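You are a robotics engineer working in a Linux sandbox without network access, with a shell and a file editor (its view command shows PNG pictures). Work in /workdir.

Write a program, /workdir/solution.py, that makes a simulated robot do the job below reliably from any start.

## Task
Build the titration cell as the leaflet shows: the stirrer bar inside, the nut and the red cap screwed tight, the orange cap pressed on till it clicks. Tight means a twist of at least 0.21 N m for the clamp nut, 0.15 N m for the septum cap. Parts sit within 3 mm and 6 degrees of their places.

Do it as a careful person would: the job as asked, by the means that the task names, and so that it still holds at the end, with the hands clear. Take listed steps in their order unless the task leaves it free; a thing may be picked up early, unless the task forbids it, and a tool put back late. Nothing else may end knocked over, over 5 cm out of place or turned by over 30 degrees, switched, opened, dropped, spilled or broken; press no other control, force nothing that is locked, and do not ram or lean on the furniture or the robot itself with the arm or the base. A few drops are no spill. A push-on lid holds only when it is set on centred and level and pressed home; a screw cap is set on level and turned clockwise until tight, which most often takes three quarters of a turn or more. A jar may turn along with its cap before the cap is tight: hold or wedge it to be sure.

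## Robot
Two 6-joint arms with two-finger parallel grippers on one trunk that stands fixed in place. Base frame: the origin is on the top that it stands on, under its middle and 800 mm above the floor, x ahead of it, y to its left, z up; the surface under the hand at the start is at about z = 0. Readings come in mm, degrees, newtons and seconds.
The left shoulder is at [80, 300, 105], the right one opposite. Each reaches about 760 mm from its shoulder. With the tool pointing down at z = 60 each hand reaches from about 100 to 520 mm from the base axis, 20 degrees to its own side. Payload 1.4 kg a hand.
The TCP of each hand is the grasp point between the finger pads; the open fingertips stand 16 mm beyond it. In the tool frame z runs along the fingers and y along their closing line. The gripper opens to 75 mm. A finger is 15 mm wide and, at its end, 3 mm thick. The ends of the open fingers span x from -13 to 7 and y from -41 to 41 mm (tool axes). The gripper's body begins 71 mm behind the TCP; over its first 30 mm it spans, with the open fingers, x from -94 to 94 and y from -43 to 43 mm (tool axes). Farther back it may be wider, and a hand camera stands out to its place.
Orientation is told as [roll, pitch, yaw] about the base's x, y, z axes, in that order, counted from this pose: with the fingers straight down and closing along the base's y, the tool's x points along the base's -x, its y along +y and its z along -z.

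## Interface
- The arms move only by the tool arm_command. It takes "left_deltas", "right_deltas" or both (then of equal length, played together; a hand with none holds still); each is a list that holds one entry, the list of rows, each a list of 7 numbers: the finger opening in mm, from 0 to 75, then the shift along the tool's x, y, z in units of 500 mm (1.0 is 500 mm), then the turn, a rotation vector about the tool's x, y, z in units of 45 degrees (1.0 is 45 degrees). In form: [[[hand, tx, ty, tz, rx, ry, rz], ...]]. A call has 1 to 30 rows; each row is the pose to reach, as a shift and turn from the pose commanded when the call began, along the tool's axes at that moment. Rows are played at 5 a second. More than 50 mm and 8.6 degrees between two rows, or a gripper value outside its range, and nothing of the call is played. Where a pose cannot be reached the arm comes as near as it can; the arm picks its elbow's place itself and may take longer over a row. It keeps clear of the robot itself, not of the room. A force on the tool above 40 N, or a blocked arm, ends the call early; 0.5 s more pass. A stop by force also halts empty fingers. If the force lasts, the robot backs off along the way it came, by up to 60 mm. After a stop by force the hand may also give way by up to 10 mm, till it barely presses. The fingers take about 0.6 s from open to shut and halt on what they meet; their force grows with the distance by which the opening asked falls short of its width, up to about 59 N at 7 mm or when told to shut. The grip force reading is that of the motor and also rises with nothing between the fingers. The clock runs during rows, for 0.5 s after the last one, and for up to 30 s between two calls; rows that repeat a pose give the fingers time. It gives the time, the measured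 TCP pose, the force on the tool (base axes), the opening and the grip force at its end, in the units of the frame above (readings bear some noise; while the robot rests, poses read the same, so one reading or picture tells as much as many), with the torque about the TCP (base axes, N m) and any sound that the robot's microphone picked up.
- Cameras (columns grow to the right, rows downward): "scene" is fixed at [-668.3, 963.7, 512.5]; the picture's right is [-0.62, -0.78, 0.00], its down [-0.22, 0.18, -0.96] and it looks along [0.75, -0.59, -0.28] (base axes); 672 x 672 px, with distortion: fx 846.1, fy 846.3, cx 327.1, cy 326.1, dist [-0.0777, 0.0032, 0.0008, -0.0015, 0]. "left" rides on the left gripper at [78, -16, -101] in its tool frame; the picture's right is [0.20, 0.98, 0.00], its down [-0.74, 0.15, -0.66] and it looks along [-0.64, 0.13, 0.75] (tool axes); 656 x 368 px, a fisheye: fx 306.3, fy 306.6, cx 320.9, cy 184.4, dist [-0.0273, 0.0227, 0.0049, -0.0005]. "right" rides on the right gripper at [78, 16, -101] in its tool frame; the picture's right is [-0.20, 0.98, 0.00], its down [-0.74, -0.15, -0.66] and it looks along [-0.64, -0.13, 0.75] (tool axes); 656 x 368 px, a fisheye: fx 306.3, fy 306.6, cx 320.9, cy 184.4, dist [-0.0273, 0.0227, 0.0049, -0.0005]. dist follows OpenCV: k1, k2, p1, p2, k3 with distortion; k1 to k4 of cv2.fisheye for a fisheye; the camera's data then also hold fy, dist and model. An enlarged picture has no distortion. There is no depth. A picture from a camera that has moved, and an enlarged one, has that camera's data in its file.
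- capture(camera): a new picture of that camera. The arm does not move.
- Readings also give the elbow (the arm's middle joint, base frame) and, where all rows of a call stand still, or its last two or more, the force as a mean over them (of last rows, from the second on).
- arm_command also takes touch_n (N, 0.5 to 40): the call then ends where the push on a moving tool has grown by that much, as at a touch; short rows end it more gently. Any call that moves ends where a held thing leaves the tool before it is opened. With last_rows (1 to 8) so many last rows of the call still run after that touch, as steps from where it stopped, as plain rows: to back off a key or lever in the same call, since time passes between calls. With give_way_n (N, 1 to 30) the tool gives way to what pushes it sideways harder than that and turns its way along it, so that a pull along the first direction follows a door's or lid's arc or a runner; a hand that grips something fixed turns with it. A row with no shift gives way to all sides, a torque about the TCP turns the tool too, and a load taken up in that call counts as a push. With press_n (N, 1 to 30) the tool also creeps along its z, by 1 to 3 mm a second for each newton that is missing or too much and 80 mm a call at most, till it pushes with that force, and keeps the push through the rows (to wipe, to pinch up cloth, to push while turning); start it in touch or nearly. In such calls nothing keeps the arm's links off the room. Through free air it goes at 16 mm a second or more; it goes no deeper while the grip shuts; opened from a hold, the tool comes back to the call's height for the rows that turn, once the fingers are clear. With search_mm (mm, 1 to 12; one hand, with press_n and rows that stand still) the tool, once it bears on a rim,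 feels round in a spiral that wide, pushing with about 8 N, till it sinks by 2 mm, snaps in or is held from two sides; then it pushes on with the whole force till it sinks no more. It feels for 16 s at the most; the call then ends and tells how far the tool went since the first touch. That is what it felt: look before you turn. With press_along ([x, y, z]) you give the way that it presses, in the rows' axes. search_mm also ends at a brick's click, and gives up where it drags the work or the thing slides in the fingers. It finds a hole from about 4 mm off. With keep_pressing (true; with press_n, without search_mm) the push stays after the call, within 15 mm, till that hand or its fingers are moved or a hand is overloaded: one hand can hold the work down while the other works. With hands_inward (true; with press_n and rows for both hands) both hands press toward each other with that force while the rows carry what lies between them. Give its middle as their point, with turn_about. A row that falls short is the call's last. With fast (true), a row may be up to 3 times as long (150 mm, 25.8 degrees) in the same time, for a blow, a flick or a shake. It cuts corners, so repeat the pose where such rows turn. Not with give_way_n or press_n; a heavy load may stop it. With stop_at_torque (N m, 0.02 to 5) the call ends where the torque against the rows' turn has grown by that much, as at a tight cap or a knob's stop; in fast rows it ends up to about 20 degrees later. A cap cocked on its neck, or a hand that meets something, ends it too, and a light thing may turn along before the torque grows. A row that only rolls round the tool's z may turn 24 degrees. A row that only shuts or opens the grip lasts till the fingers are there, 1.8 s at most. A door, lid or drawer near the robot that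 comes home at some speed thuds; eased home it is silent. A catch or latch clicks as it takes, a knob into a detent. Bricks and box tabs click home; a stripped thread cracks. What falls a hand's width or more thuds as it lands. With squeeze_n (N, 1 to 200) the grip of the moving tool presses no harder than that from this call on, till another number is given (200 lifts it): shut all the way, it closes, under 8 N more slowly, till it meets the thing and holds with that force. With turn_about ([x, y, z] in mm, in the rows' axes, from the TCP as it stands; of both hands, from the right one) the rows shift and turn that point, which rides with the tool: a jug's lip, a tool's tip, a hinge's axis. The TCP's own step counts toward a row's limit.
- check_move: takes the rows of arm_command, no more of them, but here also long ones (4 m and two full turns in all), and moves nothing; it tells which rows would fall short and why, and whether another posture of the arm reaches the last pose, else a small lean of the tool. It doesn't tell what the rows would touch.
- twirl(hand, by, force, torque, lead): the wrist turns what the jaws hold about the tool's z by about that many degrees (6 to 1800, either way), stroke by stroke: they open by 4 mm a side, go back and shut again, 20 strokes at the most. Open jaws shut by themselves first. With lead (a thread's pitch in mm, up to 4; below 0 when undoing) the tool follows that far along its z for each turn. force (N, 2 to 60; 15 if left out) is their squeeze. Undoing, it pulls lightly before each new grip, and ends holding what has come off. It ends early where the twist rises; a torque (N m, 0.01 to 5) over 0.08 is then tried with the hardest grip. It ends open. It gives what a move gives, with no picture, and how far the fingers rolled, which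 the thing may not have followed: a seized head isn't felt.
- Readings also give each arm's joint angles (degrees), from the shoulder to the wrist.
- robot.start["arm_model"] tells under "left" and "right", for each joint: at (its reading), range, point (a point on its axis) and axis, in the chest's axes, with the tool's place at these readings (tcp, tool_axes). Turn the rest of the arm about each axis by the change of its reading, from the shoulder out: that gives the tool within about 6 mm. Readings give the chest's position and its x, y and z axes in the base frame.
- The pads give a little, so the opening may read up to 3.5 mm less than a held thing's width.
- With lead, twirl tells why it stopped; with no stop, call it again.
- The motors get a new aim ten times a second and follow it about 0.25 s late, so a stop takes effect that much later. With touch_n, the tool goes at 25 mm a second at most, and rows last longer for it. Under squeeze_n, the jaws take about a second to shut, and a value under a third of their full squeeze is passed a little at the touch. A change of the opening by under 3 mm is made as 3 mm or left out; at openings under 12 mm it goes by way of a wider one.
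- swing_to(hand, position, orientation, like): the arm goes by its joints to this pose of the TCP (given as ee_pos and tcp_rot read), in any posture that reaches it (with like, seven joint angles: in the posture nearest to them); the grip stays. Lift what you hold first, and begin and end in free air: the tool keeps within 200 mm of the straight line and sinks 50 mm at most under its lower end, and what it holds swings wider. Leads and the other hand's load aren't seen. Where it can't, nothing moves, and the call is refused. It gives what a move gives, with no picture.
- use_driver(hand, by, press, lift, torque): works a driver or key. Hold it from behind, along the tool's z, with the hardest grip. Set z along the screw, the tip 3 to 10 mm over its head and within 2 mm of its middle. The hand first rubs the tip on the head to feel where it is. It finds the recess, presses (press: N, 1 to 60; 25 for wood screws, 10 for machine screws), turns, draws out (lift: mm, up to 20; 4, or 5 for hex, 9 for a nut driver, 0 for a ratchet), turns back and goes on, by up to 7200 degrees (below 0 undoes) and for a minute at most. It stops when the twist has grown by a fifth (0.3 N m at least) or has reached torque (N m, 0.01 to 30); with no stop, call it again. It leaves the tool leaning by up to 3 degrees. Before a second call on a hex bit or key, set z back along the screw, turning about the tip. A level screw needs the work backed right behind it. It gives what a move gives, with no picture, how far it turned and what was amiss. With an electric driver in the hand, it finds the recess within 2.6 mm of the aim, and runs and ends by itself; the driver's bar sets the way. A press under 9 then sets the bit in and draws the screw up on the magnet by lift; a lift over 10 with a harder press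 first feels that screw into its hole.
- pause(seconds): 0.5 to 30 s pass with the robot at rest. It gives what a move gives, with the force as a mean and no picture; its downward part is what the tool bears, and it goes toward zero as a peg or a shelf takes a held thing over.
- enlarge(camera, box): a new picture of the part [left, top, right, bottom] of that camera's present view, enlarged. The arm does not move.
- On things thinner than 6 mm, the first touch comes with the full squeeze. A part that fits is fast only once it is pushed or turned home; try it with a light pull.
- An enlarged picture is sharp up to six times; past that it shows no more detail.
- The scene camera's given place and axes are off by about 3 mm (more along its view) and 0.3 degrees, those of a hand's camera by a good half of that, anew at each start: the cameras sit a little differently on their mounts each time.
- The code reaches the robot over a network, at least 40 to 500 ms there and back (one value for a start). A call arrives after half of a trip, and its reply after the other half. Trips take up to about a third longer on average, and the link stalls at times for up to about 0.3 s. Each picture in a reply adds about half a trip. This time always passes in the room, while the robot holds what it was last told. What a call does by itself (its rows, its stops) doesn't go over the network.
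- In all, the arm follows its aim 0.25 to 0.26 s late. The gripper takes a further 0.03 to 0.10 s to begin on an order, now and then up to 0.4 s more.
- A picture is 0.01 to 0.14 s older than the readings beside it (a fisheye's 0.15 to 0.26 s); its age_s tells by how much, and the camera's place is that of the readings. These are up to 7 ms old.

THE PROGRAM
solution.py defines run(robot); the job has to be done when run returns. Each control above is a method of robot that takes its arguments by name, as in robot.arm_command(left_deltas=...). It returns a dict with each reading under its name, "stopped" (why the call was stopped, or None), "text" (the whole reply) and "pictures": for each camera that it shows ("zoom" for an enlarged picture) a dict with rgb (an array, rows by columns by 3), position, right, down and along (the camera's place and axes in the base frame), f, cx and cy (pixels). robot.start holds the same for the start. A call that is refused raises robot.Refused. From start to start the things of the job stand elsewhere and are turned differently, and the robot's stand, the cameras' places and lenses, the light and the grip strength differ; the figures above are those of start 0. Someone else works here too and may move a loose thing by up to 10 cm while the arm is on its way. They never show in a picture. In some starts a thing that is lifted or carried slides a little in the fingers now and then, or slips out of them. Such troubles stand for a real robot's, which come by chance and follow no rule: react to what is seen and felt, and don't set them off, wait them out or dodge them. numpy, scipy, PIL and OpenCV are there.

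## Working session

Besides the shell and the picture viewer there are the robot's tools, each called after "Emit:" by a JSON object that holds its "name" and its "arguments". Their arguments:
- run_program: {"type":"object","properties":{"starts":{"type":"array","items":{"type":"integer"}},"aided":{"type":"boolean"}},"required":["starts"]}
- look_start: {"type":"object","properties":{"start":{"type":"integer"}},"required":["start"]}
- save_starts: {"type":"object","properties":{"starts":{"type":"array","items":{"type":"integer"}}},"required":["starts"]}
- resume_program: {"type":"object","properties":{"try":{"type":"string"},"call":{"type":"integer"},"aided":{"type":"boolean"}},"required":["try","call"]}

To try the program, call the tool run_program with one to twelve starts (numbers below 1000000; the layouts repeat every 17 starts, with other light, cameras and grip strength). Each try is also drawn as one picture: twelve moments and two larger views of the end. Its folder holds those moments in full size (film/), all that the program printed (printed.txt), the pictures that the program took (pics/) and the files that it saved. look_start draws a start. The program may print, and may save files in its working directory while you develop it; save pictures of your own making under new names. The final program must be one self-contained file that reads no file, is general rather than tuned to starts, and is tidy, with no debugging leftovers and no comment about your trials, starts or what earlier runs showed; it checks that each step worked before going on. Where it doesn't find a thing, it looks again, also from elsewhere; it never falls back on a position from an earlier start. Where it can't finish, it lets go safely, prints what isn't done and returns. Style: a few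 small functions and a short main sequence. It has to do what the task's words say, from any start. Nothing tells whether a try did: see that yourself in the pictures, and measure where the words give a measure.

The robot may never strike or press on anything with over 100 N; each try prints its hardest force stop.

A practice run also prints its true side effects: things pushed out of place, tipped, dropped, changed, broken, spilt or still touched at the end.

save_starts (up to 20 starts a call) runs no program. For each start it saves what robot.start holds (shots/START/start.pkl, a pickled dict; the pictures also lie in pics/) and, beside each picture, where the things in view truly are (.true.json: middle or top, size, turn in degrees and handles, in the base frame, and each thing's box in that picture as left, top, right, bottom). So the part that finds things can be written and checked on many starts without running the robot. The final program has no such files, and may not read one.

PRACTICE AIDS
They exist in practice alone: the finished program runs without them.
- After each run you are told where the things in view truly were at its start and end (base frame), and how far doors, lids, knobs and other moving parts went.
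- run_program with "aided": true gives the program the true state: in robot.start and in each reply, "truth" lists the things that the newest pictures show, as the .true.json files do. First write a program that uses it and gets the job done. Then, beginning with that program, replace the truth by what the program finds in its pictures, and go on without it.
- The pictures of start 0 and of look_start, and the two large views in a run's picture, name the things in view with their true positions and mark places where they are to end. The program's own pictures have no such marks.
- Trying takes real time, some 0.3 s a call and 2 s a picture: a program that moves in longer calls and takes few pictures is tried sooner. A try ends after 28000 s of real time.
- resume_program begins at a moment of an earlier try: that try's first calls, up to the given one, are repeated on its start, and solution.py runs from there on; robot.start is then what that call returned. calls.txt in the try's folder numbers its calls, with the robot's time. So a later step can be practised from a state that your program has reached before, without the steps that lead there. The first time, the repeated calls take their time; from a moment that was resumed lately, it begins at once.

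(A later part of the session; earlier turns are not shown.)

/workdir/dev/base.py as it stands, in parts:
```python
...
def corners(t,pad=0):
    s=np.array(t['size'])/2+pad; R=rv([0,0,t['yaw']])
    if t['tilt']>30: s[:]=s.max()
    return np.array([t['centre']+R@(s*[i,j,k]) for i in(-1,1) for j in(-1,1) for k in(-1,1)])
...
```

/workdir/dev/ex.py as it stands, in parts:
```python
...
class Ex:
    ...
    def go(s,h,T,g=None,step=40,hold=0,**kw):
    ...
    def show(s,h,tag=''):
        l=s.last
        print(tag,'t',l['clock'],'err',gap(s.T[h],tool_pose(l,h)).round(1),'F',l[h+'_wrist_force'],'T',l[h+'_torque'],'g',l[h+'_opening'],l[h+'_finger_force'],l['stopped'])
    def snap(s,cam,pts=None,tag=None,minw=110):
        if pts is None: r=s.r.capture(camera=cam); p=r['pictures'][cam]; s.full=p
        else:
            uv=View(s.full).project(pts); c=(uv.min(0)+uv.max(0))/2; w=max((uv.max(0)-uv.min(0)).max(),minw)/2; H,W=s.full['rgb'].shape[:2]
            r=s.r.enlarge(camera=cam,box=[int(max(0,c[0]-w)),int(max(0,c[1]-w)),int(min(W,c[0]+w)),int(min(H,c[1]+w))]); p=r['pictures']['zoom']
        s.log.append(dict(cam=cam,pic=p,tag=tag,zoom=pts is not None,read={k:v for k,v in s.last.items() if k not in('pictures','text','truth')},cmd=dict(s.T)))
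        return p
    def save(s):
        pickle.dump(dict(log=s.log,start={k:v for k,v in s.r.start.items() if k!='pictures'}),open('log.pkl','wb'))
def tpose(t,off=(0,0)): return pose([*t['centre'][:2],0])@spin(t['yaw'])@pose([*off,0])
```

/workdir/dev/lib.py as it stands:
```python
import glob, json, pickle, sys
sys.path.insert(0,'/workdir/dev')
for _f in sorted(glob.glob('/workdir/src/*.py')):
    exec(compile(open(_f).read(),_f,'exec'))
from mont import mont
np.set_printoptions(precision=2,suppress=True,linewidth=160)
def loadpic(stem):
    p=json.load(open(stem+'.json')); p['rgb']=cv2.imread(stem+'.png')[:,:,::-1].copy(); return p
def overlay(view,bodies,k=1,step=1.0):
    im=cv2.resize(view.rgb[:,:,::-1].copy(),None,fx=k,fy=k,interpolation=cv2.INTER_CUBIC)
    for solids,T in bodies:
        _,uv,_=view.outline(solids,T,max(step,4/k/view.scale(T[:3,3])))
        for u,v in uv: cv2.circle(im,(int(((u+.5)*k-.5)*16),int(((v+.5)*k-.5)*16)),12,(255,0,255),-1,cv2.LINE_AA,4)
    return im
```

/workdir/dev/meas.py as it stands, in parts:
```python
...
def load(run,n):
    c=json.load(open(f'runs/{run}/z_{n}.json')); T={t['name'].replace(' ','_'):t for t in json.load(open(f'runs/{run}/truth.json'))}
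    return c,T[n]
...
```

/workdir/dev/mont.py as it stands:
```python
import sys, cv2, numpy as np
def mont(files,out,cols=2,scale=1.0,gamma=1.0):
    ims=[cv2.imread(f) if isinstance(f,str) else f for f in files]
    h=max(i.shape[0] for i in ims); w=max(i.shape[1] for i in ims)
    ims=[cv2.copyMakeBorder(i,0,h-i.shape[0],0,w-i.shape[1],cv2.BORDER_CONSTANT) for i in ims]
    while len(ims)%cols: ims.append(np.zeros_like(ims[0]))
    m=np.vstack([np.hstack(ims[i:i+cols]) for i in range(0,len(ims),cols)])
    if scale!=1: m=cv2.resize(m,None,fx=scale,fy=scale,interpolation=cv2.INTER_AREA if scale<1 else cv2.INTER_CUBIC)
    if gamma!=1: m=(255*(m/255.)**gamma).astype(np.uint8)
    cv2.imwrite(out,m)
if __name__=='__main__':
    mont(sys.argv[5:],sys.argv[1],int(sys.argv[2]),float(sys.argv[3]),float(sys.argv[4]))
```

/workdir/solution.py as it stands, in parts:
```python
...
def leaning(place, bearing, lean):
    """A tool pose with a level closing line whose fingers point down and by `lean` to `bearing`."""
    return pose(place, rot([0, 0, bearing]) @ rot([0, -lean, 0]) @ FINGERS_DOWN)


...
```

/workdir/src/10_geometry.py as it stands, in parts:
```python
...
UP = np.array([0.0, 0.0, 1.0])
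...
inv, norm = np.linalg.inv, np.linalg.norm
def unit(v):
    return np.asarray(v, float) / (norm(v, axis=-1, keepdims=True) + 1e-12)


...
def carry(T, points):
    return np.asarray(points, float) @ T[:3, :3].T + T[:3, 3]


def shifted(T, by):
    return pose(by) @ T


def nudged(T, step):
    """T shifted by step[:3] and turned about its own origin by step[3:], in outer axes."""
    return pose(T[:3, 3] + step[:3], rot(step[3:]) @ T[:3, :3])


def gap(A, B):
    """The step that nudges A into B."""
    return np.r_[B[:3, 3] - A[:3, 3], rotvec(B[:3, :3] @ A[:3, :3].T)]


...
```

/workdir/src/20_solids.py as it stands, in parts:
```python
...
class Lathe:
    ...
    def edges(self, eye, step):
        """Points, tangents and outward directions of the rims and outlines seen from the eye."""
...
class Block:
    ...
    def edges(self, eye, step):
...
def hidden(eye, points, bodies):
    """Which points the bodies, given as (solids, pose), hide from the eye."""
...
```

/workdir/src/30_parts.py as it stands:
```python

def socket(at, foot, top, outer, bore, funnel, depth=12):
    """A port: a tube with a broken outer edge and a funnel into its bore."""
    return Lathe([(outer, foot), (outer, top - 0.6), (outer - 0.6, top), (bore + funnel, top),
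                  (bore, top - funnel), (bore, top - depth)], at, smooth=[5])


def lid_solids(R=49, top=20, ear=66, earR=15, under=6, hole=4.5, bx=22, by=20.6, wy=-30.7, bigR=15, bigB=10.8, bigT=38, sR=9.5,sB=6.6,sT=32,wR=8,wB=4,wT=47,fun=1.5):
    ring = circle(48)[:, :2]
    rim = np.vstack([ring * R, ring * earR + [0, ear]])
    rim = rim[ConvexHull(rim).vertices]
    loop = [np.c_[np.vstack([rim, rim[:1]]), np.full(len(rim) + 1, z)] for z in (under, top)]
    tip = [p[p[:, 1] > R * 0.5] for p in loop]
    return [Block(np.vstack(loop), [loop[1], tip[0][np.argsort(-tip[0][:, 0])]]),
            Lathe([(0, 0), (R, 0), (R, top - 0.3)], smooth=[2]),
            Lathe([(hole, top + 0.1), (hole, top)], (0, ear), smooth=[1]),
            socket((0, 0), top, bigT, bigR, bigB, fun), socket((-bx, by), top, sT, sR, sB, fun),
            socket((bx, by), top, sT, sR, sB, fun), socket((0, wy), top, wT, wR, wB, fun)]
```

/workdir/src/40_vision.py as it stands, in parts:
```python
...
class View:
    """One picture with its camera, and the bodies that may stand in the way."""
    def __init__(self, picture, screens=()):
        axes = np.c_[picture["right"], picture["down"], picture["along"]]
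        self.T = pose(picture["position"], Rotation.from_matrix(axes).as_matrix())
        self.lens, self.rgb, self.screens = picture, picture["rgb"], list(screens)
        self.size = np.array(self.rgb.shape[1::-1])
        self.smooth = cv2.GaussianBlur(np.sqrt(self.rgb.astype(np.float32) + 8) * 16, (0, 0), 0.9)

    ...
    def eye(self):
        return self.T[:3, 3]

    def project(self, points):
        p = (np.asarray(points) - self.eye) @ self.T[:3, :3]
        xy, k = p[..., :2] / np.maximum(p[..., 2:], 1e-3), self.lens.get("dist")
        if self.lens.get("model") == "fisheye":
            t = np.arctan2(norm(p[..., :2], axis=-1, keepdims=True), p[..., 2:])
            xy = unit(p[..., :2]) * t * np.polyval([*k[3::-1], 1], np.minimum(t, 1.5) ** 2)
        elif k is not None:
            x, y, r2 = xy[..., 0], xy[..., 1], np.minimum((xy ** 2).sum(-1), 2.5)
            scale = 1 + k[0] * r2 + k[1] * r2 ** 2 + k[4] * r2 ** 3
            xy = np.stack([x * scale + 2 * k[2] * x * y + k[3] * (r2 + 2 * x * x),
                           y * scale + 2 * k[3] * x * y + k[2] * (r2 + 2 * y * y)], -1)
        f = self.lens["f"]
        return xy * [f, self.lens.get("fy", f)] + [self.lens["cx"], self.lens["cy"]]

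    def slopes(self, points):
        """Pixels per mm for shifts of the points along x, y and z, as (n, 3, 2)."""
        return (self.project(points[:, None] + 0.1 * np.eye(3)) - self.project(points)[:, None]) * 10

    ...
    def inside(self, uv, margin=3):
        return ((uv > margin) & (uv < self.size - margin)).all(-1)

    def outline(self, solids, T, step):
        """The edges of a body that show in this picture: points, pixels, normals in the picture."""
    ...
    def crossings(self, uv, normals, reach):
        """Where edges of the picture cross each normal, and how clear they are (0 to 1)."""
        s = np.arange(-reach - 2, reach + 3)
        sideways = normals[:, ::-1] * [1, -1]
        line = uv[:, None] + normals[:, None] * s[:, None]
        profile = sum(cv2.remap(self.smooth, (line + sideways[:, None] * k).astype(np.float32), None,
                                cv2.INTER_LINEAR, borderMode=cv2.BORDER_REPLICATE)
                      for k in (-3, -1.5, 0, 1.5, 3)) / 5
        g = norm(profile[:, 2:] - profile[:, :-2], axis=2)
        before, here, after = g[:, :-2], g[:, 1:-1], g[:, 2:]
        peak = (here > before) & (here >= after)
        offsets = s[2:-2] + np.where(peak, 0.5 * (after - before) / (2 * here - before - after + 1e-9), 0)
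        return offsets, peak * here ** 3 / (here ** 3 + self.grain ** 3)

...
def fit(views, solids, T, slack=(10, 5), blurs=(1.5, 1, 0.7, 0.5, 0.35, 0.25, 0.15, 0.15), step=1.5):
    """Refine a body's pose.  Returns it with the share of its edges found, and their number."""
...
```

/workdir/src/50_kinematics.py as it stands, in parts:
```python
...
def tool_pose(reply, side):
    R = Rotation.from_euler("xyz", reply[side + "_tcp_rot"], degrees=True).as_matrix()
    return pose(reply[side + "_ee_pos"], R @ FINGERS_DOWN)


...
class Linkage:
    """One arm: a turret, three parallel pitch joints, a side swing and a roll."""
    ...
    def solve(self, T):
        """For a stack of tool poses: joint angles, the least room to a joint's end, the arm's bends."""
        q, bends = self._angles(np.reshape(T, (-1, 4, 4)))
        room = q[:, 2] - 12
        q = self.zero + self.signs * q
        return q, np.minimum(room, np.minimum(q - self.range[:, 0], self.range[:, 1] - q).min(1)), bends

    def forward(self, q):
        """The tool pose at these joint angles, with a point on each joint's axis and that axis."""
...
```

View /workdir/pics/a.png

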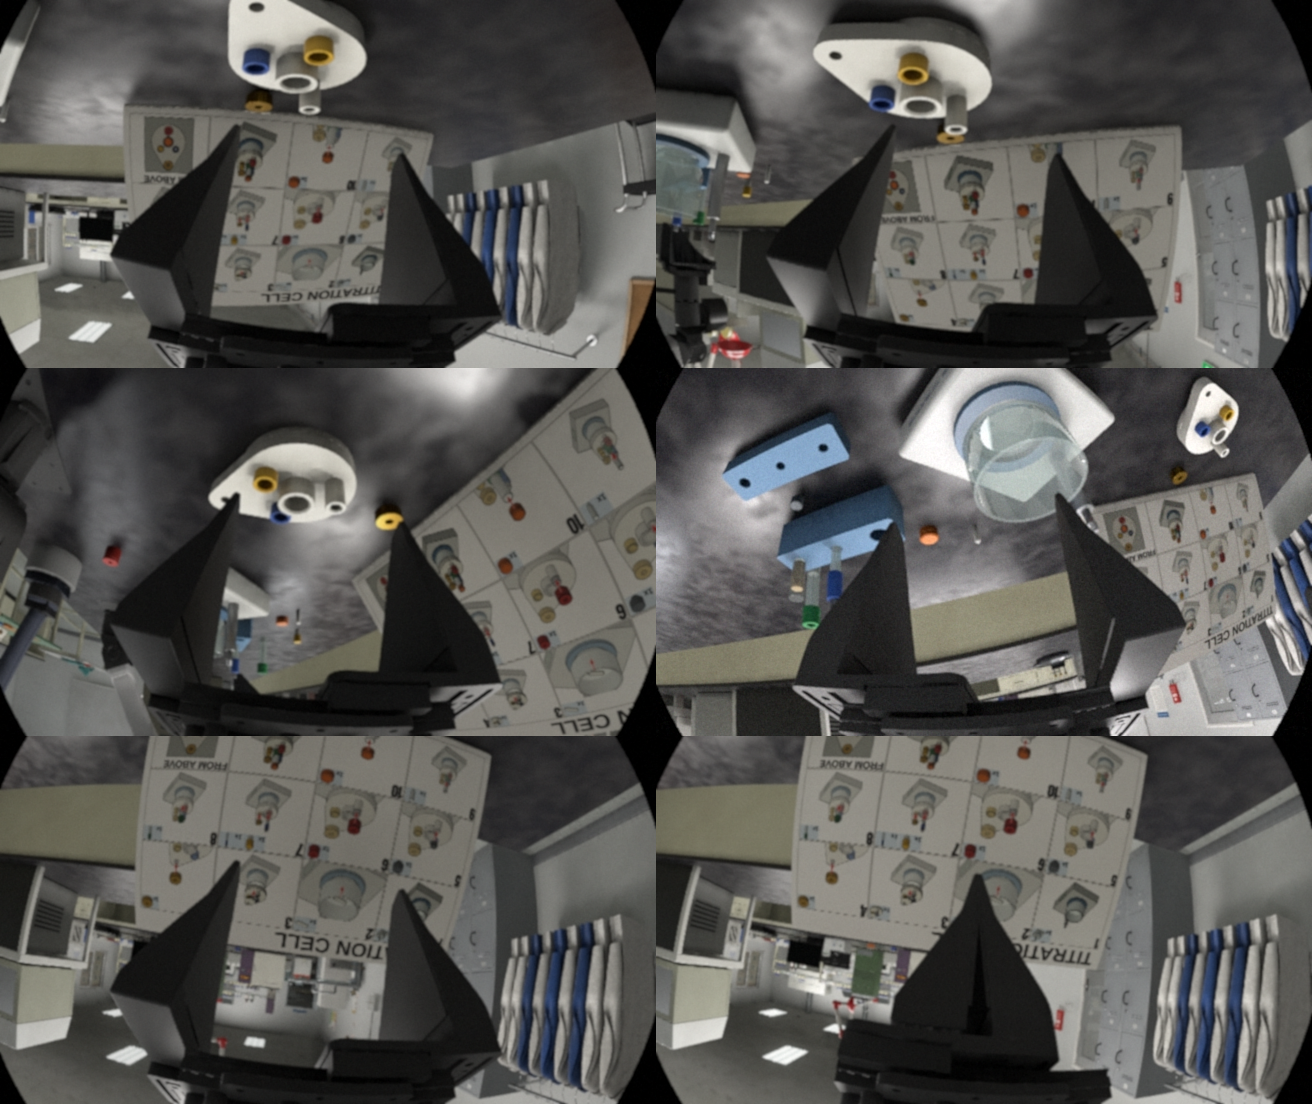

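View /workdir/pics/b.png

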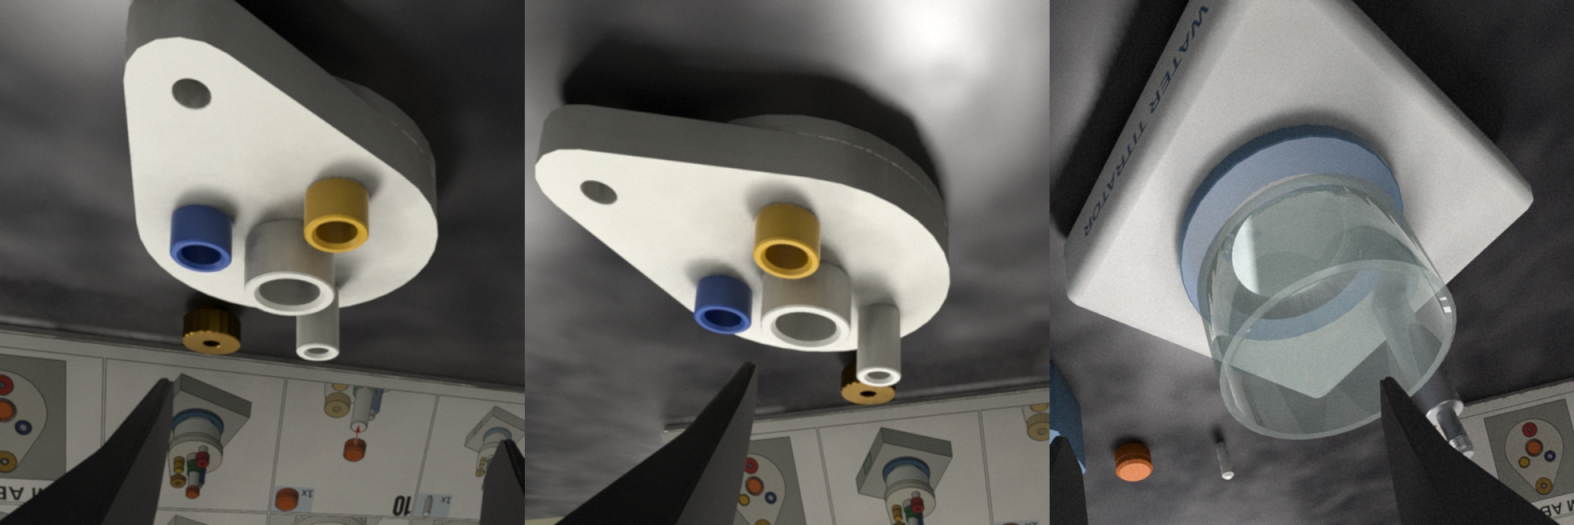

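```bash
cd /workdir; cat >> src/40_vision.py <<'EOF'

def edge_maps(view, shrink, bins=8):
    """How clearly an edge of each direction passes near each pixel of the shrunken picture."""
    small = cv2.resize(view.smooth, None, fx=shrink, fy=shrink, interpolation=cv2.INTER_AREA)
    gx, gy = cv2.Sobel(small, -1, 1, 0, scale=0.25), cv2.Sobel(small, -1, 0, 1, scale=0.25)
    xx, xy, yy = (gx * gx).sum(2), (gx * gy).sum(2), (gy * gy).sum(2)
    power, direction = np.hypot(xx - yy, 2 * xy), np.arctan2(2 * xy, xx - yy)
    clear = power / (power + (2.5 * np.sqrt(np.median(power)) + 6) ** 2)
    maps = [clear * np.exp(4 * (np.cos(direction - 2 * np.pi * k / bins) - 1)) for k in range(bins)]
    maps = [cv2.GaussianBlur(m.astype(np.float32), (0, 0), 0.9) for m in maps]
    return [m - 0.6 * cv2.blur(m, (11, 11)) for m in maps]


def seek(view, solids, guesses, reach, cell):
    """Slide each guess across the line of sight by up to `reach`; the poses that match best."""
    scale = view.scale(guesses[0][:3, 3])
    shrink = min(1.0, 1 / (cell * scale))
    n = int(reach * scale * shrink) + 1
    maps = [np.pad(m, n) for m in edge_maps(view, shrink)]
    found = []
    for T in guesses:
        points, uv, normals = view.outline(solids, T, 2 / (scale * shrink))
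        if len(points) < 10:
            continue
        bins = np.round(np.arctan2(normals[:, 1], normals[:, 0]) * len(maps) / np.pi).astype(int) % len(maps)
        cells = np.unique(np.c_[((uv + 0.5) * shrink).astype(int), bins], axis=0)
        score = sum(maps[k][v:v + 2 * n + 1, u:u + 2 * n + 1] for u, v, k in cells
                    if v + 2 * n < maps[0].shape[0] and u + 2 * n < maps[0].shape[1]) / (len(cells) + 10)
        for v, u in np.argwhere(score == cv2.dilate(score, np.ones((5, 5)))):
            found.append((score[v, u], T, points.mean(0), np.array([u - n, v - n]) / shrink))
    found.sort(key=lambda f: -f[0])
    return [shifted(T, np.linalg.pinv(view.slopes(centre[None])[0].T) @ pixels)
            for _, T, centre, pixels in found[:4]]

EOF
cat > dev/t4.py <<'EOF'
exec(open('/workdir/dev/lib.py').read())
exec(open('/workdir/dev/ex.py').read())
import time
S=lid_solids()
for run in('005_start12','005_start29'):
    D=pickle.load(open(f'runs/{run}/log.pkl','rb')); L=D['log']; truth={t['name']:t for t in D['start']['truth']}
    T0=tpose(truth['cell lid'],(0,-16)); out=[]; ims=[]
    for i in range(0,52,2):
        v,z=View(L[i]['pic']),View(L[i+1]['pic']); t0=time.time()
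        c=seek(v,S,[T0],40,1.5)
        r=[fit([v],S,T,slack=(15,6),blurs=(4,3,2,1.5,1,0.7)) for T in c[:2]]
        T,q,n=max(r,key=lambda x:x[1])
        T2,q2,n2=fit([z],S,T,slack=(15,6))
        tool=tool_pose(L[i]['read'],'left'); true=T0@inv(T2)@tool
        E=gap(np.eye(4),inv(tool)@true)
        print(i,'%.2f %.2f'%(q,q2),'E tool',E.round(1),'world',gap(tool,true).round(1),'v-z',gap(T,T2).round(1)) if i<24 else 0
        out.append((T2,q2,i)); ims.append(overlay(z,[(S,T2)]))
    print(time.time()-t0)
    pickle.dump((T0,out),open(f'runs/{run}/fits.pkl','wb'))
mont(ims[:2],'pics/a.png')
EOF
python3 dev/t4.py
```

```text
0 0.63 0.54 E tool [ 1.2  0.4 -6.5  1.2 -2.4  0.8] world [-4.8 -1.1  4.3  0.  -2.2 -1.7] v-z [-0.3  0.3  0.3 -0.3  0.5 -0.1]
2 0.62 0.53 E tool [ 4.2  2.6 -2.4  3.  -1.   1.4] world [-4.8 -2.5  1.3 -0.5 -2.8 -2. ] v-z [-0.3  0.4  0.  -0.3  0.6  0.5]
4 0.62 0.53 E tool [ 0.8  2.4 -6.5 -0.8 -2.2  2.5] world [-2.9  3.3  5.4  1.  -2.7 -2. ] v-z [ 0.3  0.4 -0.3  0.4  0.1  0.8]
6 0.57 0.51 E tool [ 2.6  1.4 -1.4 -2.1 -1.7  2. ] world [-0.7  3.1  0.9  0.2 -3.  -1.5] v-z [ 0.7  0.4 -0.4  0.8 -0.1  1. ]
8 0.57 0.50 E tool [ 2.2  2.2 -0.4  0.3 -2.7  1.8] world [-2.4  2.   0.3 -0.  -2.8 -1.6] v-z [ 0.7  0.4 -1.3 -0.4  0.2  0.3]
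10 0.58 0.51 E tool [ 2.5  0.7 -4.2 -2.5 -0.1  2.5] world [-0.3  3.8  3.2  0.7 -3.1 -1.6] v-z [0.4 0.4 0.  0.7 0.1 1.4]
12 0.59 0.50 E tool [ 1.9  3.4 -2.4  0.5 -2.8  2. ] world [-3.2  2.9  1.5  0.7 -3.  -1.6] v-z [ 0.3  0.4 -0.5 -0.6  0.3  0.1]
14 0.60 0.49 E tool [ 3.6  1.8 -4.5 -2.3 -0.7  3.1] world [-1.   5.6  1.8  1.1 -3.5 -1.4] v-z [0.3 1.  0.4 0.7 0.3 1.2]
16 0.51 0.55 E tool [ 0.4 -0.7  1.1 -1.5 -2.4  1.6] world [-0.8 -0.3 -1.  -0.4 -2.8 -1.6] v-z [ 0.5  0.4 -0.1  1.1  0.2  0.4]
18 0.53 0.48 E tool [ 2.4  1.6 -3.3 -1.9 -1.4  2.9] world [-0.9  3.9  1.8  0.6 -3.2 -1.7] v-z [ 0.3  0.5 -0.   0.6  0.1  1. ]
20 0.60 0.53 E tool [ 3.8  3.9 -2.9  3.  -0.2  0.9] world [-5.3 -2.7  1.8 -0.7 -2.6 -1.6] v-z [-0.4  0.7 -0.5 -0.6  0.4  0.6]
22 0.62 0.48 E tool [-0.2  4.1 -2.4  2.4 -1.5  2.2] world [-3.7  2.5  1.7  0.3 -3.1 -1.8] v-z [-0.1  0.2 -0.4 -0.7  0.   0.2]
0.20826435089111328
0 0.67 0.55 E tool [-0.4 -1.  -5.2  1.1 -2.5  0.7] world [-2.6 -2.1  4.2  0.  -2.4 -1.6] v-z [-0.2  0.2  0.3 -0.2  0.2 -0. ]
2 0.65 0.54 E tool [ 3.5  1.1 -1.7  2.9 -1.2  1.3] world [-3.  -2.6  0.8 -0.3 -2.8 -1.9] v-z [-0.4  0.4  0.1 -0.2  0.4  0.4]
4 0.64 0.52 E tool [-1.6  1.5 -4.8 -1.  -2.4  2.4] world [-0.6  1.4  5.   1.  -2.9 -1.8] v-z [ 0.2  0.3 -0.2  0.3  0.   0.7]
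6 0.61 0.52 E tool [-0.   1.   0.  -2.3 -1.8  1.8] world [ 0.8  0.6 -0.2  0.1 -3.2 -1.3] v-z [ 0.5  0.6  0.1  0.7 -0.   0.7]
8 0.61 0.54 E tool [-0.4  0.9  0.6  0.4 -2.6  1.8] world [ 0.3  0.9 -0.6 -0.1 -2.8 -1.6] v-z [ 0.6  0.5 -0.8 -0.1 -0.1  0.4]
10 0.61 0.52 E tool [-0.   1.1 -2.5 -2.6 -0.3  2.5] world [ 0.8  1.   2.4  0.6 -3.2 -1.5] v-z [0.4 0.4 0.1 0.6 0.3 1. ]
12 0.66 0.52 E tool [ 0.1  1.9 -1.4  0.5 -2.8  1.9] world [-0.9  2.   1.   0.7 -3.  -1.4] v-z [ 0.4  0.4 -0.6 -0.4 -0.2  0.3]
14 0.63 0.50 E tool [ 1.5  1.7 -2.5 -2.3 -0.9  3.1] world [ 0.2  3.1  1.2  0.9 -3.5 -1.3] v-z [0.1 0.7 0.3 0.5 0.4 0.6]
16 0.56 0.55 E tool [-2.1 -1.   2.  -1.5 -2.5  1.4] world [ 0.9 -2.1 -2.1 -0.4 -2.9 -1.4] v-z [ 0.5  0.3 -0.1  0.4  0.   0.2]
18 0.60 0.51 E tool [ 0.3  1.4 -1.7 -2.  -1.5  2.7] world [ 0.6  1.8  1.2  0.5 -3.3 -1.4] v-z [0.2 0.7 0.2 0.5 0.2 0.8]
20 0.66 0.53 E tool [ 3.5  2.4 -1.9  2.9 -0.2  0.9] world [-3.7 -2.7  0.9 -0.6 -2.6 -1.5] v-z [-0.4  0.6 -0.2 -0.4  0.2  0.3]
22 0.67 0.48 E tool [-0.6  2.3 -1.4  2.3 -1.4  2. ] world [-1.9  1.9  1.   0.3 -2.9 -1.7] v-z [-0.   0.4 -0.4 -0.2 -0.4 -0. ]
0.21237802505493164
```

```bash
cd /workdir; cat >> dev/lib.py <<'EOF'
def shape_report(items,solids,blur=0.3,free=(1,1,1,1),minn=15):
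    """items: [(view,T)] -> per circle / wall least-squares corrections"""
    acc={}
    for view,T in items:
        eye=carry(inv(T),view.eye); scale=view.scale(T[:3,3]); R=T[:3,:3]
        for si,s in enumerate(solids):
            for gi,(p,al,out) in enumerate(s.edges(eye,max(0.7,3/scale))):
                P=carry(T,p); uv=view.project(P); keep=view.inside(uv)
                keep[keep]=~hidden(view.eye,carry(T,p+.2*out)[keep],[(solids,T)]+view.screens)
                if keep.sum()<1: continue
                p,al,P,uv,out=p[keep],al[keep],P[keep],uv[keep],out[keep]
                nr=unit(view.project(P+.1*al@R.T)-uv)[:,::-1]*[1,-1]; sg=max(blur*scale,.9)
                off,cl=view.crossings(uv,nr,int(3*sg)+1); pull=cl*np.exp(-.5*(off/sg)**2)
                j=pull.argmax(1); ii=np.arange(len(j)); miss=off[ii,j]; w=pull[ii,j]
                a=np.einsum('nij,nj->ni',view.slopes(P),nr)@R
                if isinstance(s,Lathe):
                    rad=unit((p-s.at)*[1,1,0]); key=(si,'c',*s.profile[s.corners[gi]]) if gi<len(s.corners) else (si,'w',round(float(norm((p-s.at)[:,:2],axis=1).mean()),1),round(float(p[:,2].mean())))
                else: rad=unit(np.cross(al,UP)); rad*=np.sign((rad*out).sum(1))[:,None]; key=(si,'p',gi,round(float(p[0,2])))
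                J=np.c_[(a*rad).sum(1),a[:,2],a[:,0],a[:,1]]*free
                acc.setdefault(key,[]).append(np.c_[J,miss,w])
    for key in sorted(acc):
        A=np.vstack(acc[key]); J,m,w=A[:,:4],A[:,4],A[:,5]
        if len(A)<minn: continue
        x=np.linalg.solve(J.T@(J*w[:,None])+np.eye(4)*30,J.T@(w*m))
        print(key[0],key[1],'%5.1f %5.1f'%key[2:],'n%5d found %.2f'%(len(A),w.mean()),'dr,dz,dx,dy',x.round(2))
EOF
cat > dev/t5.py <<'EOF'
exec(open('/workdir/dev/lib.py').read())
S=lid_solids()
items=[]
for run in('005_start12',):
    L=pickle.load(open(f'runs/{run}/log.pkl','rb'))['log']; T0,out=pickle.load(open(f'runs/{run}/fits.pkl','rb'))
    for T,q,i in out:
        z=View(L[i+1]['pic']); items.append((z,fit([z],S,T,slack=(15,6),blurs=(.5,.35,.25,.15))[0]))
shape_report(items,S,0.4)
z,T=items[1]; im=overlay(z,[(S,T)],k=2,step=2); cv2.imwrite('pics/a.png',im[200:1100])
EOF
python3 dev/t5.py
```

```text
0 p   0.0  20.0 n10535 found 0.93 dr,dz,dx,dy [0.02 0.13 0.   0.06]
0 p   1.0   6.0 n  469 found 0.94 dr,dz,dx,dy [-0.   -0.07 -0.01 -0.03]
1 c  49.0   0.0 n 2505 found 0.91 dr,dz,dx,dy [-0.03 -0.18  0.01  0.08]
1 w  49.0  10.0 n  735 found 0.86 dr,dz,dx,dy [-0.07  0.   -0.01 -0.02]
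1 w  49.0  11.0 n   23 found 0.67 dr,dz,dx,dy [0.15 0.   0.13 0.08]
2 c   4.5  20.1 n  925 found 0.82 dr,dz,dx,dy [-0.16 -0.25 -0.09  0.01]
3 c  10.8  36.5 n 2083 found 0.33 dr,dz,dx,dy [-0.4  -0.19 -0.09 -0.07]
3 c  12.3  38.0 n 2554 found 0.30 dr,dz,dx,dy [-0.65  0.17 -0.05  0.21]
3 c  14.4  38.0 n 2992 found 0.62 dr,dz,dx,dy [ 0.19 -0.01 -0.13  0.18]
3 c  15.0  20.0 n 1403 found 0.69 dr,dz,dx,dy [-0.08 -0.06  0.01 -0.07]
3 c  15.0  37.4 n 2943 found 0.62 dr,dz,dx,dy [-0.11  0.23 -0.12  0.14]
3 w  15.0  29.0 n 1109 found 0.78 dr,dz,dx,dy [-0.06  0.    0.03  0.13]
3 w  15.0  30.0 n   19 found 0.72 dr,dz,dx,dy [-0.07 -0.   -0.07  0.02]
4 c   6.6  30.5 n 1231 found 0.59 dr,dz,dx,dy [-0.09  0.02 -0.02 -0.04]
4 c   8.1  32.0 n 1655 found 0.44 dr,dz,dx,dy [ 0.06 -0.07  0.01  0.42]
4 c   8.9  32.0 n 1813 found 0.68 dr,dz,dx,dy [ 0.14 -0.03 -0.03 -0.26]
4 c   9.5  20.0 n  916 found 0.43 dr,dz,dx,dy [-0.15  0.25  0.08 -0.25]
4 c   9.5  31.4 n 1828 found 0.57 dr,dz,dx,dy [-0.09  0.17  0.04 -0.27]
4 w   9.5  26.0 n  616 found 0.56 dr,dz,dx,dy [-0.17 -0.    0.14 -0.21]
4 w   9.5  27.0 n   23 found 0.82 dr,dz,dx,dy [ 0.09 -0.    0.   -0.09]
5 c   6.6  30.5 n 1297 found 0.57 dr,dz,dx,dy [-0.06  0.06  0.02  0.  ]
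5 c   8.1  32.0 n 1677 found 0.39 dr,dz,dx,dy [ 0.05 -0.03  0.28  0.29]
5 c   8.9  32.0 n 1844 found 0.60 dr,dz,dx,dy [ 0.17  0.02 -0.19 -0.19]
5 c   9.5  20.0 n 1062 found 0.57 dr,dz,dx,dy [-0.07  0.1   0.05 -0.14]
5 c   9.5  31.4 n 1933 found 0.58 dr,dz,dx,dy [-0.05  0.05 -0.14 -0.31]
5 w   9.5  26.0 n  730 found 0.52 dr,dz,dx,dy [-0.04 -0.   -0.16 -0.18]
6 c   4.0  45.5 n  700 found 0.81 dr,dz,dx,dy [ 0.03 -0.38 -0.11 -0.01]
6 c   5.5  47.0 n 1129 found 0.55 dr,dz,dx,dy [-0.19 -0.2  -0.03  0.  ]
6 c   7.4  47.0 n 1530 found 0.53 dr,dz,dx,dy [ 0.09 -0.29  0.02 -0.07]
6 c   8.0  20.0 n  628 found 0.76 dr,dz,dx,dy [-0.04 -0.11  0.09 -0.07]
6 c   8.0  46.4 n 1540 found 0.74 dr,dz,dx,dy [-0.06 -0.3  -0.2  -0.03]
6 w   8.0  33.0 n 1399 found 0.90 dr,dz,dx,dy [-0.06 -0.   -0.01 -0.09]
6 w   8.0  34.0 n   64 found 0.94 dr,dz,dx,dy [-0.02 -0.   -0.02 -0.01]
6 w   8.0  35.0 n   29 found 0.95 dr,dz,dx,dy [ 0.01  0.    0.01 -0.  ]
6 w   8.0  36.0 n   76 found 0.93 dr,dz,dx,dy [ 0.    0.    0.01 -0.01]
6 w   8.0  38.0 n   64 found 0.88 dr,dz,dx,dy [ 0.08 -0.   -0.09 -0.  ]
6 w   8.0  39.0 n   20 found 0.90 dr,dz,dx,dy [ 0.1  -0.   -0.09  0.03]
```

View /workdir/pics/a.png

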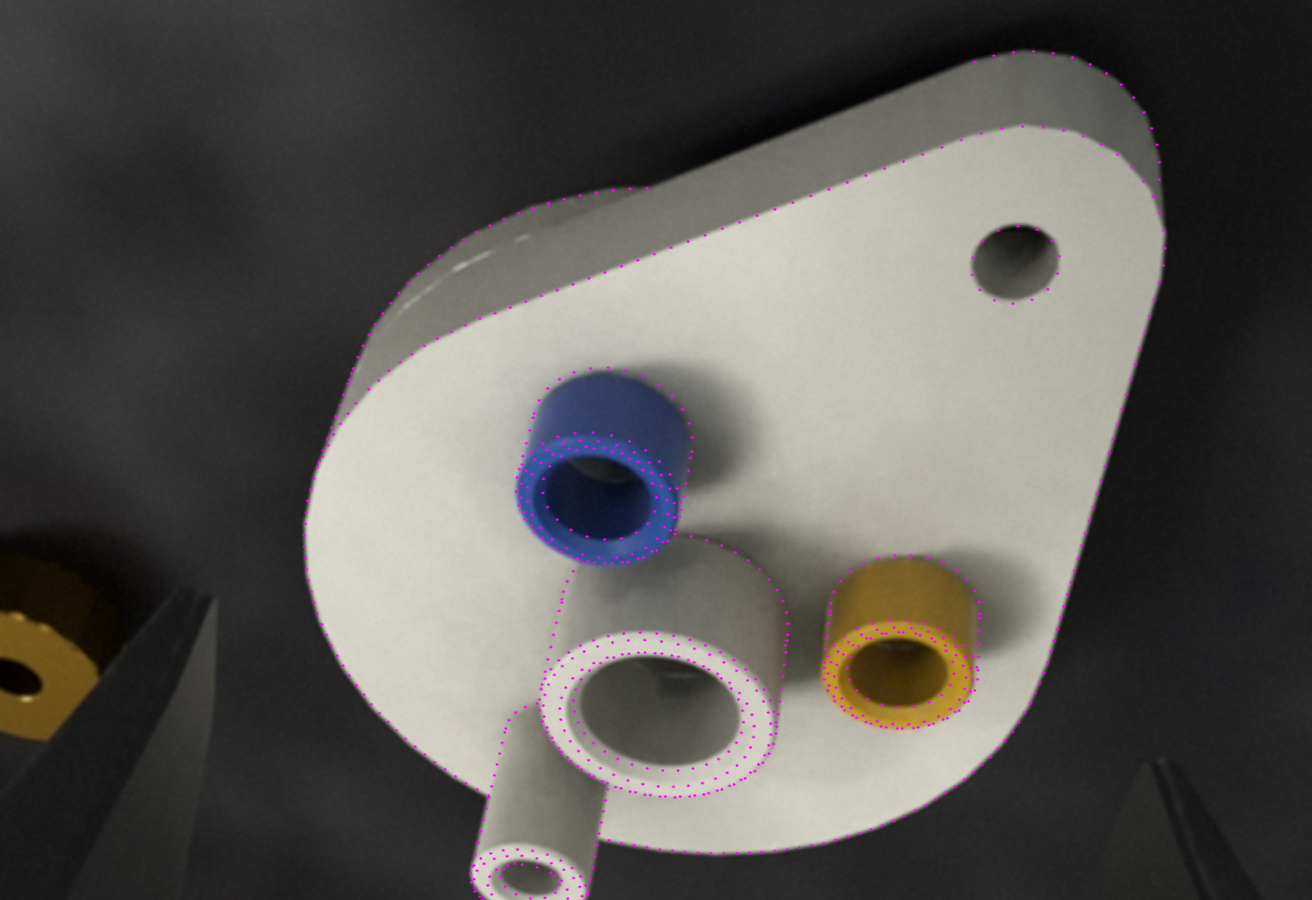

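```bash
cd /workdir; python3 - <<'EOF'
s=open('src/40_vision.py').read()
s=s.replace("cv2.GaussianBlur(np.sqrt(self.rgb.astype(np.float32) + 8) * 16, (0, 0), 0.9)","cv2.GaussianBlur(self.rgb.astype(np.float32), (0, 0), 0.9)")
s=s.replace("""        return offsets, peak * here ** 3 / (here ** 3 + self.grain ** 3)""","""        grain = self.grain * np.sqrt((profile[:, 2:-2].mean(2) + 30) / 110)
        return offsets, peak * here ** 3 / (here ** 3 + grain ** 3)""")
s=s.replace("small = cv2.resize(view.smooth, None,","small = cv2.resize(np.sqrt(view.smooth + 8) * 16, None,")
open('src/40_vision.py','w').write(s)
s=open('src/30_parts.py').read()
s=s.replace("hole=4.5, bx=22, by=20.6, wy=-30.7, bigR=15, bigB=10.8, bigT=38, sR=9.5,sB=6.6,sT=32,wR=8,wB=4,wT=47,fun=1.5","hole=4.35, bx=22, by=20.2, wy=-30.8, bigR=15, bigB=10.4, bigT=38, sR=9.4,sB=6.4,sT=32,wR=8,wB=4,wT=46.6,fun=1.2")
open('src/30_parts.py','w').write(s)
EOF
cat > dev/t5.py <<'EOF'
exec(open('/workdir/dev/lib.py').read())
S=lid_solids()
for half in(0.5,0):
  items=[]; d=[]
  for run in('005_start29',):
    L=pickle.load(open(f'runs/{run}/log.pkl','rb'))['log']; T0,out=pickle.load(open(f'runs/{run}/fits.pkl','rb'))
    for T,q,i in out:
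        for k in(0,1): L[i+k]['pic']['cx']-=half; L[i+k]['pic']['cy']-=half
        v,z=View(L[i]['pic']),View(L[i+1]['pic']); Tz,q,_=fit([z],S,T,slack=(15,6),blurs=(.7,.5,.35,.25,.15,.15)); items.append((z,Tz))
        Tv=fit([v],S,Tz,slack=(15,6),blurs=(.5,.5,.5,.5))[0]; g=gap(Tz,Tv); d.append(np.r_[g[:3]@v.T[:3,:3],g[3:]@v.T[:3,:3],v.project(Tv[:3,3]+[0,0,20])-v.project(Tz[:3,3]+[0,0,20]),q])
  print(half,np.mean(d,0),np.std(d,0))
shape_report(items,S,0.25,minn=200)
EOF
python3 dev/t5.py
```

```text
0.5 [-0.15  0.    0.09 -0.18 -0.04  0.14 -0.18  0.05  0.67] [0.11 0.1  0.28 0.14 0.2  0.1  0.13 0.14 0.02]
0 [-0.4  -0.24 -0.07 -0.12 -0.1   0.14 -0.53 -0.31  0.67] [0.13 0.1  0.26 0.14 0.2  0.1  0.14 0.14 0.02]
0 p   0.0  20.0 n10584 found 0.92 dr,dz,dx,dy [0.02 0.07 0.01 0.04]
0 p   1.0   6.0 n  433 found 0.91 dr,dz,dx,dy [-0.01 -0.04 -0.02 -0.02]
1 c  49.0   0.0 n 2508 found 0.81 dr,dz,dx,dy [-0.05 -0.25  0.01  0.06]
1 w  49.0  10.0 n  720 found 0.78 dr,dz,dx,dy [-0.07 -0.   -0.02 -0.02]
2 c   4.3  20.1 n  905 found 0.74 dr,dz,dx,dy [ 0.05 -0.3  -0.05  0.05]
3 c  10.4  36.8 n 2039 found 0.53 dr,dz,dx,dy [-0.26 -0.24 -0.04  0.14]
3 c  11.6  38.0 n 2433 found 0.77 dr,dz,dx,dy [ 0.03  0.13 -0.01  0.12]
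3 c  14.4  38.0 n 3024 found 0.54 dr,dz,dx,dy [ 0.12  0.01 -0.02  0.12]
3 c  15.0  20.0 n 1409 found 0.50 dr,dz,dx,dy [-0.06 -0.02  0.03 -0.07]
3 c  15.0  37.4 n 2976 found 0.63 dr,dz,dx,dy [-0.06  0.14 -0.04  0.11]
3 w  15.0  29.0 n 1122 found 0.72 dr,dz,dx,dy [-0.03  0.    0.02  0.1 ]
4 c   6.4  30.8 n 1221 found 0.62 dr,dz,dx,dy [-0.21 -0.09 -0.   -0.08]
4 c   7.6  32.0 n 1568 found 0.53 dr,dz,dx,dy [-0.25  0.1   0.04 -0.1 ]
4 c   8.8  32.0 n 1808 found 0.57 dr,dz,dx,dy [ 0.16 -0.01  0.03 -0.07]
4 c   9.4  20.0 n  907 found 0.62 dr,dz,dx,dy [-0.07  0.18  0.02 -0.09]
4 c   9.4  31.4 n 1831 found 0.69 dr,dz,dx,dy [ 0.06  0.06  0.03 -0.07]
4 w   9.4  26.0 n  621 found 0.72 dr,dz,dx,dy [-0.07 -0.    0.06 -0.07]
5 c   6.4  30.8 n 1284 found 0.58 dr,dz,dx,dy [-0.24 -0.02 -0.07 -0.08]
5 c   7.6  32.0 n 1588 found 0.53 dr,dz,dx,dy [-0.23  0.07 -0.05 -0.09]
5 c   8.8  32.0 n 1843 found 0.46 dr,dz,dx,dy [ 0.21 -0.02 -0.09 -0.11]
5 c   9.4  20.0 n 1068 found 0.65 dr,dz,dx,dy [-0.07 -0.13 -0.01 -0.12]
5 c   9.4  31.4 n 1938 found 0.75 dr,dz,dx,dy [ 0.03  0.08 -0.04 -0.03]
5 w   9.4  26.0 n  736 found 0.59 dr,dz,dx,dy [ 0.02 -0.   -0.12 -0.14]
6 c   4.0  45.4 n  727 found 0.61 dr,dz,dx,dy [ 0.1  -0.44 -0.03 -0.03]
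6 c   5.2  46.6 n 1083 found 0.62 dr,dz,dx,dy [ 0.02 -0.31 -0.09 -0.07]
6 c   7.4  46.6 n 1548 found 0.44 dr,dz,dx,dy [ 0.16 -0.35 -0.01 -0.09]
6 c   8.0  20.0 n  632 found 0.58 dr,dz,dx,dy [-0.03 -0.15  0.05 -0.04]
6 c   8.0  46.0 n 1564 found 0.70 dr,dz,dx,dy [-0.04 -0.16 -0.11 -0.  ]
6 w   8.0  33.0 n 1422 found 0.88 dr,dz,dx,dy [-0.03 -0.    0.01 -0.07]
```

```bash
cd /workdir; python3 - <<'EOF'
s=open('src/40_vision.py').read()
s=s.replace('+ [self.lens["cx"], self.lens["cy"]]','+ [self.lens["cx"] - 0.5, self.lens["cy"] - 0.5]')
open('src/40_vision.py','w').write(s)
s=open('src/30_parts.py').read()
s=s.replace("top=20, ear=66, earR=15, under=6,","top=20.4, ear=66, earR=15, under=6.3,").replace("hole=4.35, bx=22, by=20.2, wy=-30.8, bigR=15, bigB=10.4, bigT=38, sR=9.4,sB=6.4,sT=32,wR=8,wB=4,wT=46.6,fun=1.2","hole=4.35, bx=22, by=20, wy=-31, bigR=15, bigB=10.3, bigT=38.4, sR=9.4,sB=6.2,sT=32.4,wR=8,wB=4.1,wT=46.4,fun=1.2").replace("top - 0.6), (outer - 0.6, top)","top - 0.5), (outer - 0.5, top)")
open('src/30_parts.py','w').write(s)
EOF
cat > dev/t6.py <<'EOF'
exec(open('/workdir/dev/lib.py').read())
S=lid_solids()
for run in('005_start12','005_start29'):
    D=pickle.load(open(f'runs/{run}/log.pkl','rb')); L=D['log']; T0,out=pickle.load(open(f'runs/{run}/fits.pkl','rb')); K=Linkage(D['start'],'left')
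    M=[]
    for T,q,i in out:
        z=View(L[i+1]['pic']); Tz,q,_=fit([z],S,T,slack=(15,6),blurs=(.7,.5,.35,.25,.15,.15))
        qq=np.array(L[i]['read']['left_joint angles'])[[0,1,3,4,5,6]]; tool=tool_pose(L[i]['read'],'left')
        M.append((qq,tool,inv(tool)@z.T,inv(z.T)@Tz))
    print('FK vs read',np.std([gap(K.forward(m[0])[0],m[1]) for m in M],0),'cam in tool',np.mean([m[2][:3,3] for m in M],0),np.std([gap(M[0][2],m[2]) for m in M],0))
    def res(x,mode):
        r=[]; lid=nudged(T0,np.r_[x[12:14],0,0,0,x[14]])
        for qq,tool,C,X in M:
            F,pts,ax=K.forward(qq); dq=x[:6].copy()
            if mode>=1:
                com=carry(F,[-30,0,-90]); tau=np.einsum('ij,ij->i',np.cross(com-pts,-UP),ax)/100
                dq+=x[15:21]*tau
                if mode==2: dq+=x[21:27]*np.tanh(tau*20)
            true=K.forward(qq+dq)[0]@inv(F)@tool
            e=gap(nudged(true@C,np.zeros(6))@nudged(np.eye(4),x[6:12])@X,lid); r.append(e*[1,1,1,3,3,3])
        return np.r_[np.ravel(r),x[:6]/10,x[6:9]/5,x[9:12]/1,x[12:15]/1.,x[15:]/5]
    for mode in(0,1,2):
        s=least_squares(res,np.zeros(27),args=(mode,)); x=s.x
        print(mode,'dq',x[:6],'cam',x[6:12],'lid',x[12:15],'comp',x[15:21],x[21:],'\n   rms',s.fun[:6*len(M)].reshape(-1,6).std(0)/[1,1,1,3,3,3])
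EOF
python3 dev/t6.py
```

```text
FK vs read [0.21 0.15 0.2  0.04 0.05 0.04] cam in tool [  77.18  -16.08 -100.83] [0.31 0.62 0.27 0.04 0.04 0.04]
0 dq [-0.24 -0.99  1.45 -2.96 -0.62 -1.37] cam [ 0.82  2.6  -4.15 -0.09 -0.1  -0.14] lid [6.64 0.2  0.59] comp [0. 0. 0. 0. 0. 0.] [0. 0. 0. 0. 0. 0.] 
   rms [0.44 0.6  1.04 0.09 0.11 0.14]
1 dq [-0.4  -2.87  5.95 -3.05 -0.72 -1.37] cam [ 0.47  2.48 -4.79 -0.11 -0.05 -0.09] lid [ 2.21 -0.05  0.73] comp [-0.    0.37 -1.37  1.74  0.6   0.18] [0. 0. 0. 0. 0. 0.] 
   rms [0.42 0.71 0.49 0.13 0.12 0.15]
2 dq [-0.39 -2.31  4.92 -3.09 -0.7  -1.37] cam [ 0.5   2.59 -4.94 -0.09 -0.06 -0.09] lid [ 2.06 -0.05  0.72] comp [-0.    0.37 -1.43  1.76 -0.43  0.02] [-0.   -0.58  1.23  0.01  0.17  0.  ] 
   rms [0.38 0.65 0.45 0.15 0.11 0.15]
FK vs read [0.21 0.18 0.19 0.04 0.07 0.03] cam in tool [  77.73  -15.36 -101.1 ] [0.78 0.39 0.28 0.04 0.03 0.03]
0 dq [-0.02 -0.93  1.36 -2.91 -0.62 -1.28] cam [ 0.55  2.57 -2.33 -0.17 -0.11 -0.08] lid [6.14 0.23 0.3 ] comp [0. 0. 0. 0. 0. 0.] [0. 0. 0. 0. 0. 0.] 
   rms [0.47 0.56 0.98 0.09 0.1  0.15]
1 dq [-0.15 -2.84  5.41 -2.97 -0.71 -1.25] cam [ 0.27  2.36 -2.85 -0.19 -0.07 -0.01] lid [2.02 0.   0.44] comp [-0.    0.41 -1.23  1.62  0.56  0.32] [0. 0. 0. 0. 0. 0.] 
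   rms [0.43 0.67 0.42 0.13 0.12 0.15]
2 dq [-0.15 -2.27  4.46 -3.   -0.69 -1.25] cam [ 0.28  2.45 -2.99 -0.16 -0.08 -0.02] lid [ 1.89 -0.    0.43] comp [ 0.    0.4  -1.28  1.61 -0.46  0.02] [-0.   -0.57  1.12  0.02  0.17  0.01] 
   rms [0.4  0.6  0.39 0.14 0.11 0.15]
```

```bash
cd /workdir; cat > dev/main2.py <<'EOF'
def run(robot):
    e=Ex(robot); eye=robot.start['pictures']['scene']['position']; h='left'
    e.go(h,leaning([330,300,200],0,25))
    box=lambda T,lo,hi: carry(T,list(itertools.product(*zip(lo,hi))))
    for k,(T,g) in enumerate([(leaning([250,430,200],25,25),75),(leaning([250,430,200],25,25),20),
              (leaning([330,330,140],-75,0),75),(leaning([330,330,140],-75,0),20),(leaning([330,330,140],20,0),20),
              (leaning([130,520,250],85,70),75),(leaning([130,520,250],85,70),20)]):
        print(e.K[h].solve(T)[1])
        e.go(h,T,g=g,hold=3); e.show(h); e.snap('scene')
        e.snap('scene',box(T,(-100,-60,-150),(100,60,20)),tag='body')
        e.snap('scene',box(T,(-50,-50,-80),(20,50,20)),tag='fingers')
        e.snap(h,tag='own'); e.snap(h,box(T,(-10,-g/2-10,-20),(10,g/2+10,20)),tag='ownz')
    e.save()
EOF
cat src/*.py dev/ex.py dev/main2.py > solution.py
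```

```text
(no output)
```

Emit:
{"name": "run_program", "arguments": {"starts": [6], "aided": true}}

```text
start 6: the program ran to its end; ended at 23 s after 43 calls; force stops 0; side effects: none; picture: runs/006_start6/film.png
truly, at the start (base frame, mm): titration stand middle [353.0, -87.0, 67.0], turned -166.0 degrees; cell lid middle [339.0, 112.0, 24.0], turned -162.0 degrees; stirrer bar middle [187.0, -424.0, 15.0], turned -121.0 degrees; septum middle [170.0, -372.0, 8.0], turned 27.0 degrees; yellow stopper middle [290.0, -260.0, 16.0], turned 104.0 degrees; blue indicator electrode middle [478.0, -353.0, 65.0], turned -96.0 degrees; green generator electrode middle [311.0, -493.0, 49.0], turned 23.0 degrees; drying tube middle [472.0, -409.0, 69.0], turned -96.0 degrees; clamp nut middle [192.0, -93.0, 9.0], turned -179.0 degrees; septum cap middle [437.0, 162.0, 11.0], turned -22.0 degrees; drying tube cap middle [195.0, 69.0, 8.0], turned -97.0 degrees; leaflet middle [581.0, 155.0, 133.0], turned -89.0 degrees; stopper holder middle [260.0, -390.0, 11.0], turned -90.0 degrees; electrode holder middle [478.0, -353.0, 25.0], turned -96.0 degrees
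truly, at the end (base frame, mm): titration stand middle [353.0, -87.0, 67.0], turned -166.0 degrees; cell lid middle [339.0, 112.0, 24.0], turned -162.0 degrees; stirrer bar middle [187.0, -424.0, 15.0], turned -121.0 degrees; septum middle [170.0, -372.0, 8.0], turned 27.0 degrees; yellow stopper middle [290.0, -260.0, 16.0], turned 104.0 degrees; blue indicator electrode middle [478.0, -353.0, 65.0], turned -96.0 degrees; green generator electrode middle [311.0, -493.0, 49.0], turned 23.0 degrees; drying tube middle [472.0, -409.0, 69.0], turned -96.0 degrees; clamp nut middle [192.0, -93.0, 9.0], turned -179.0 degrees; septum cap middle [437.0, 162.0, 11.0], turned -22.0 degrees; drying tube cap middle [195.0, 69.0, 8.0], turned -97.0 degrees; stopper holder middle [260.0, -390.0, 11.0], turned -90.0 degrees; electrode holder middle [478.0, -353.0, 25.0], turned -96.0 degrees
[17.18865218]
 t 3.3 err [ 1.6  3.4  2.3  0.4 -0.2  0.3] F [0.0, -0.5, 0.7] T [0.02, -0.03, 0.05] g 75.0 0.1 None
[17.18865218]
 t 5.6 err [ 1.   2.5  1.9  0.2 -0.   0.1] F [0.3, 0.6, 1.3] T [-0.02, -0.02, -0.05] g 19.9 0.1 None
[9.1474317]
 t 9.9 err [-2.1  0.3 -0.8 -0.4 -0.2  0.4] F [-0.8, 0.1, 0.0] T [-0.02, 0.01, 0.01] g 74.5 0.1 None
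[9.1474317]
 t 12.2 err [-2.   0.  -0.7 -0.1 -0.2  0.2] F [-1.5, 0.0, -0.3] T [-0.01, 0.0, 0.02] g 20.4 0.1 None
[8.38996156]
 t 16.2 err [-0.1  0.   0.1  0.1 -0.2 -0.7] F [-0.3, 0.2, 0.2] T [0.01, -0.04, -0.02] g 20.4 0.1 None
[34.08305856]
 t 20.3 err [-1.1 -0.2  5.1 -0.2  0.1  0.2] F [0.9, 1.0, 1.3] T [0.0, 0.03, 0.03] g 75.0 0.1 None
[34.08305856]
 t 22.6 err [-0.7 -0.3  4.9 -0.3  0.2  0.2] F [0.2, -0.5, 1.0] T [0.0, 0.0, -0.01] g 20.4 0.0 None
```

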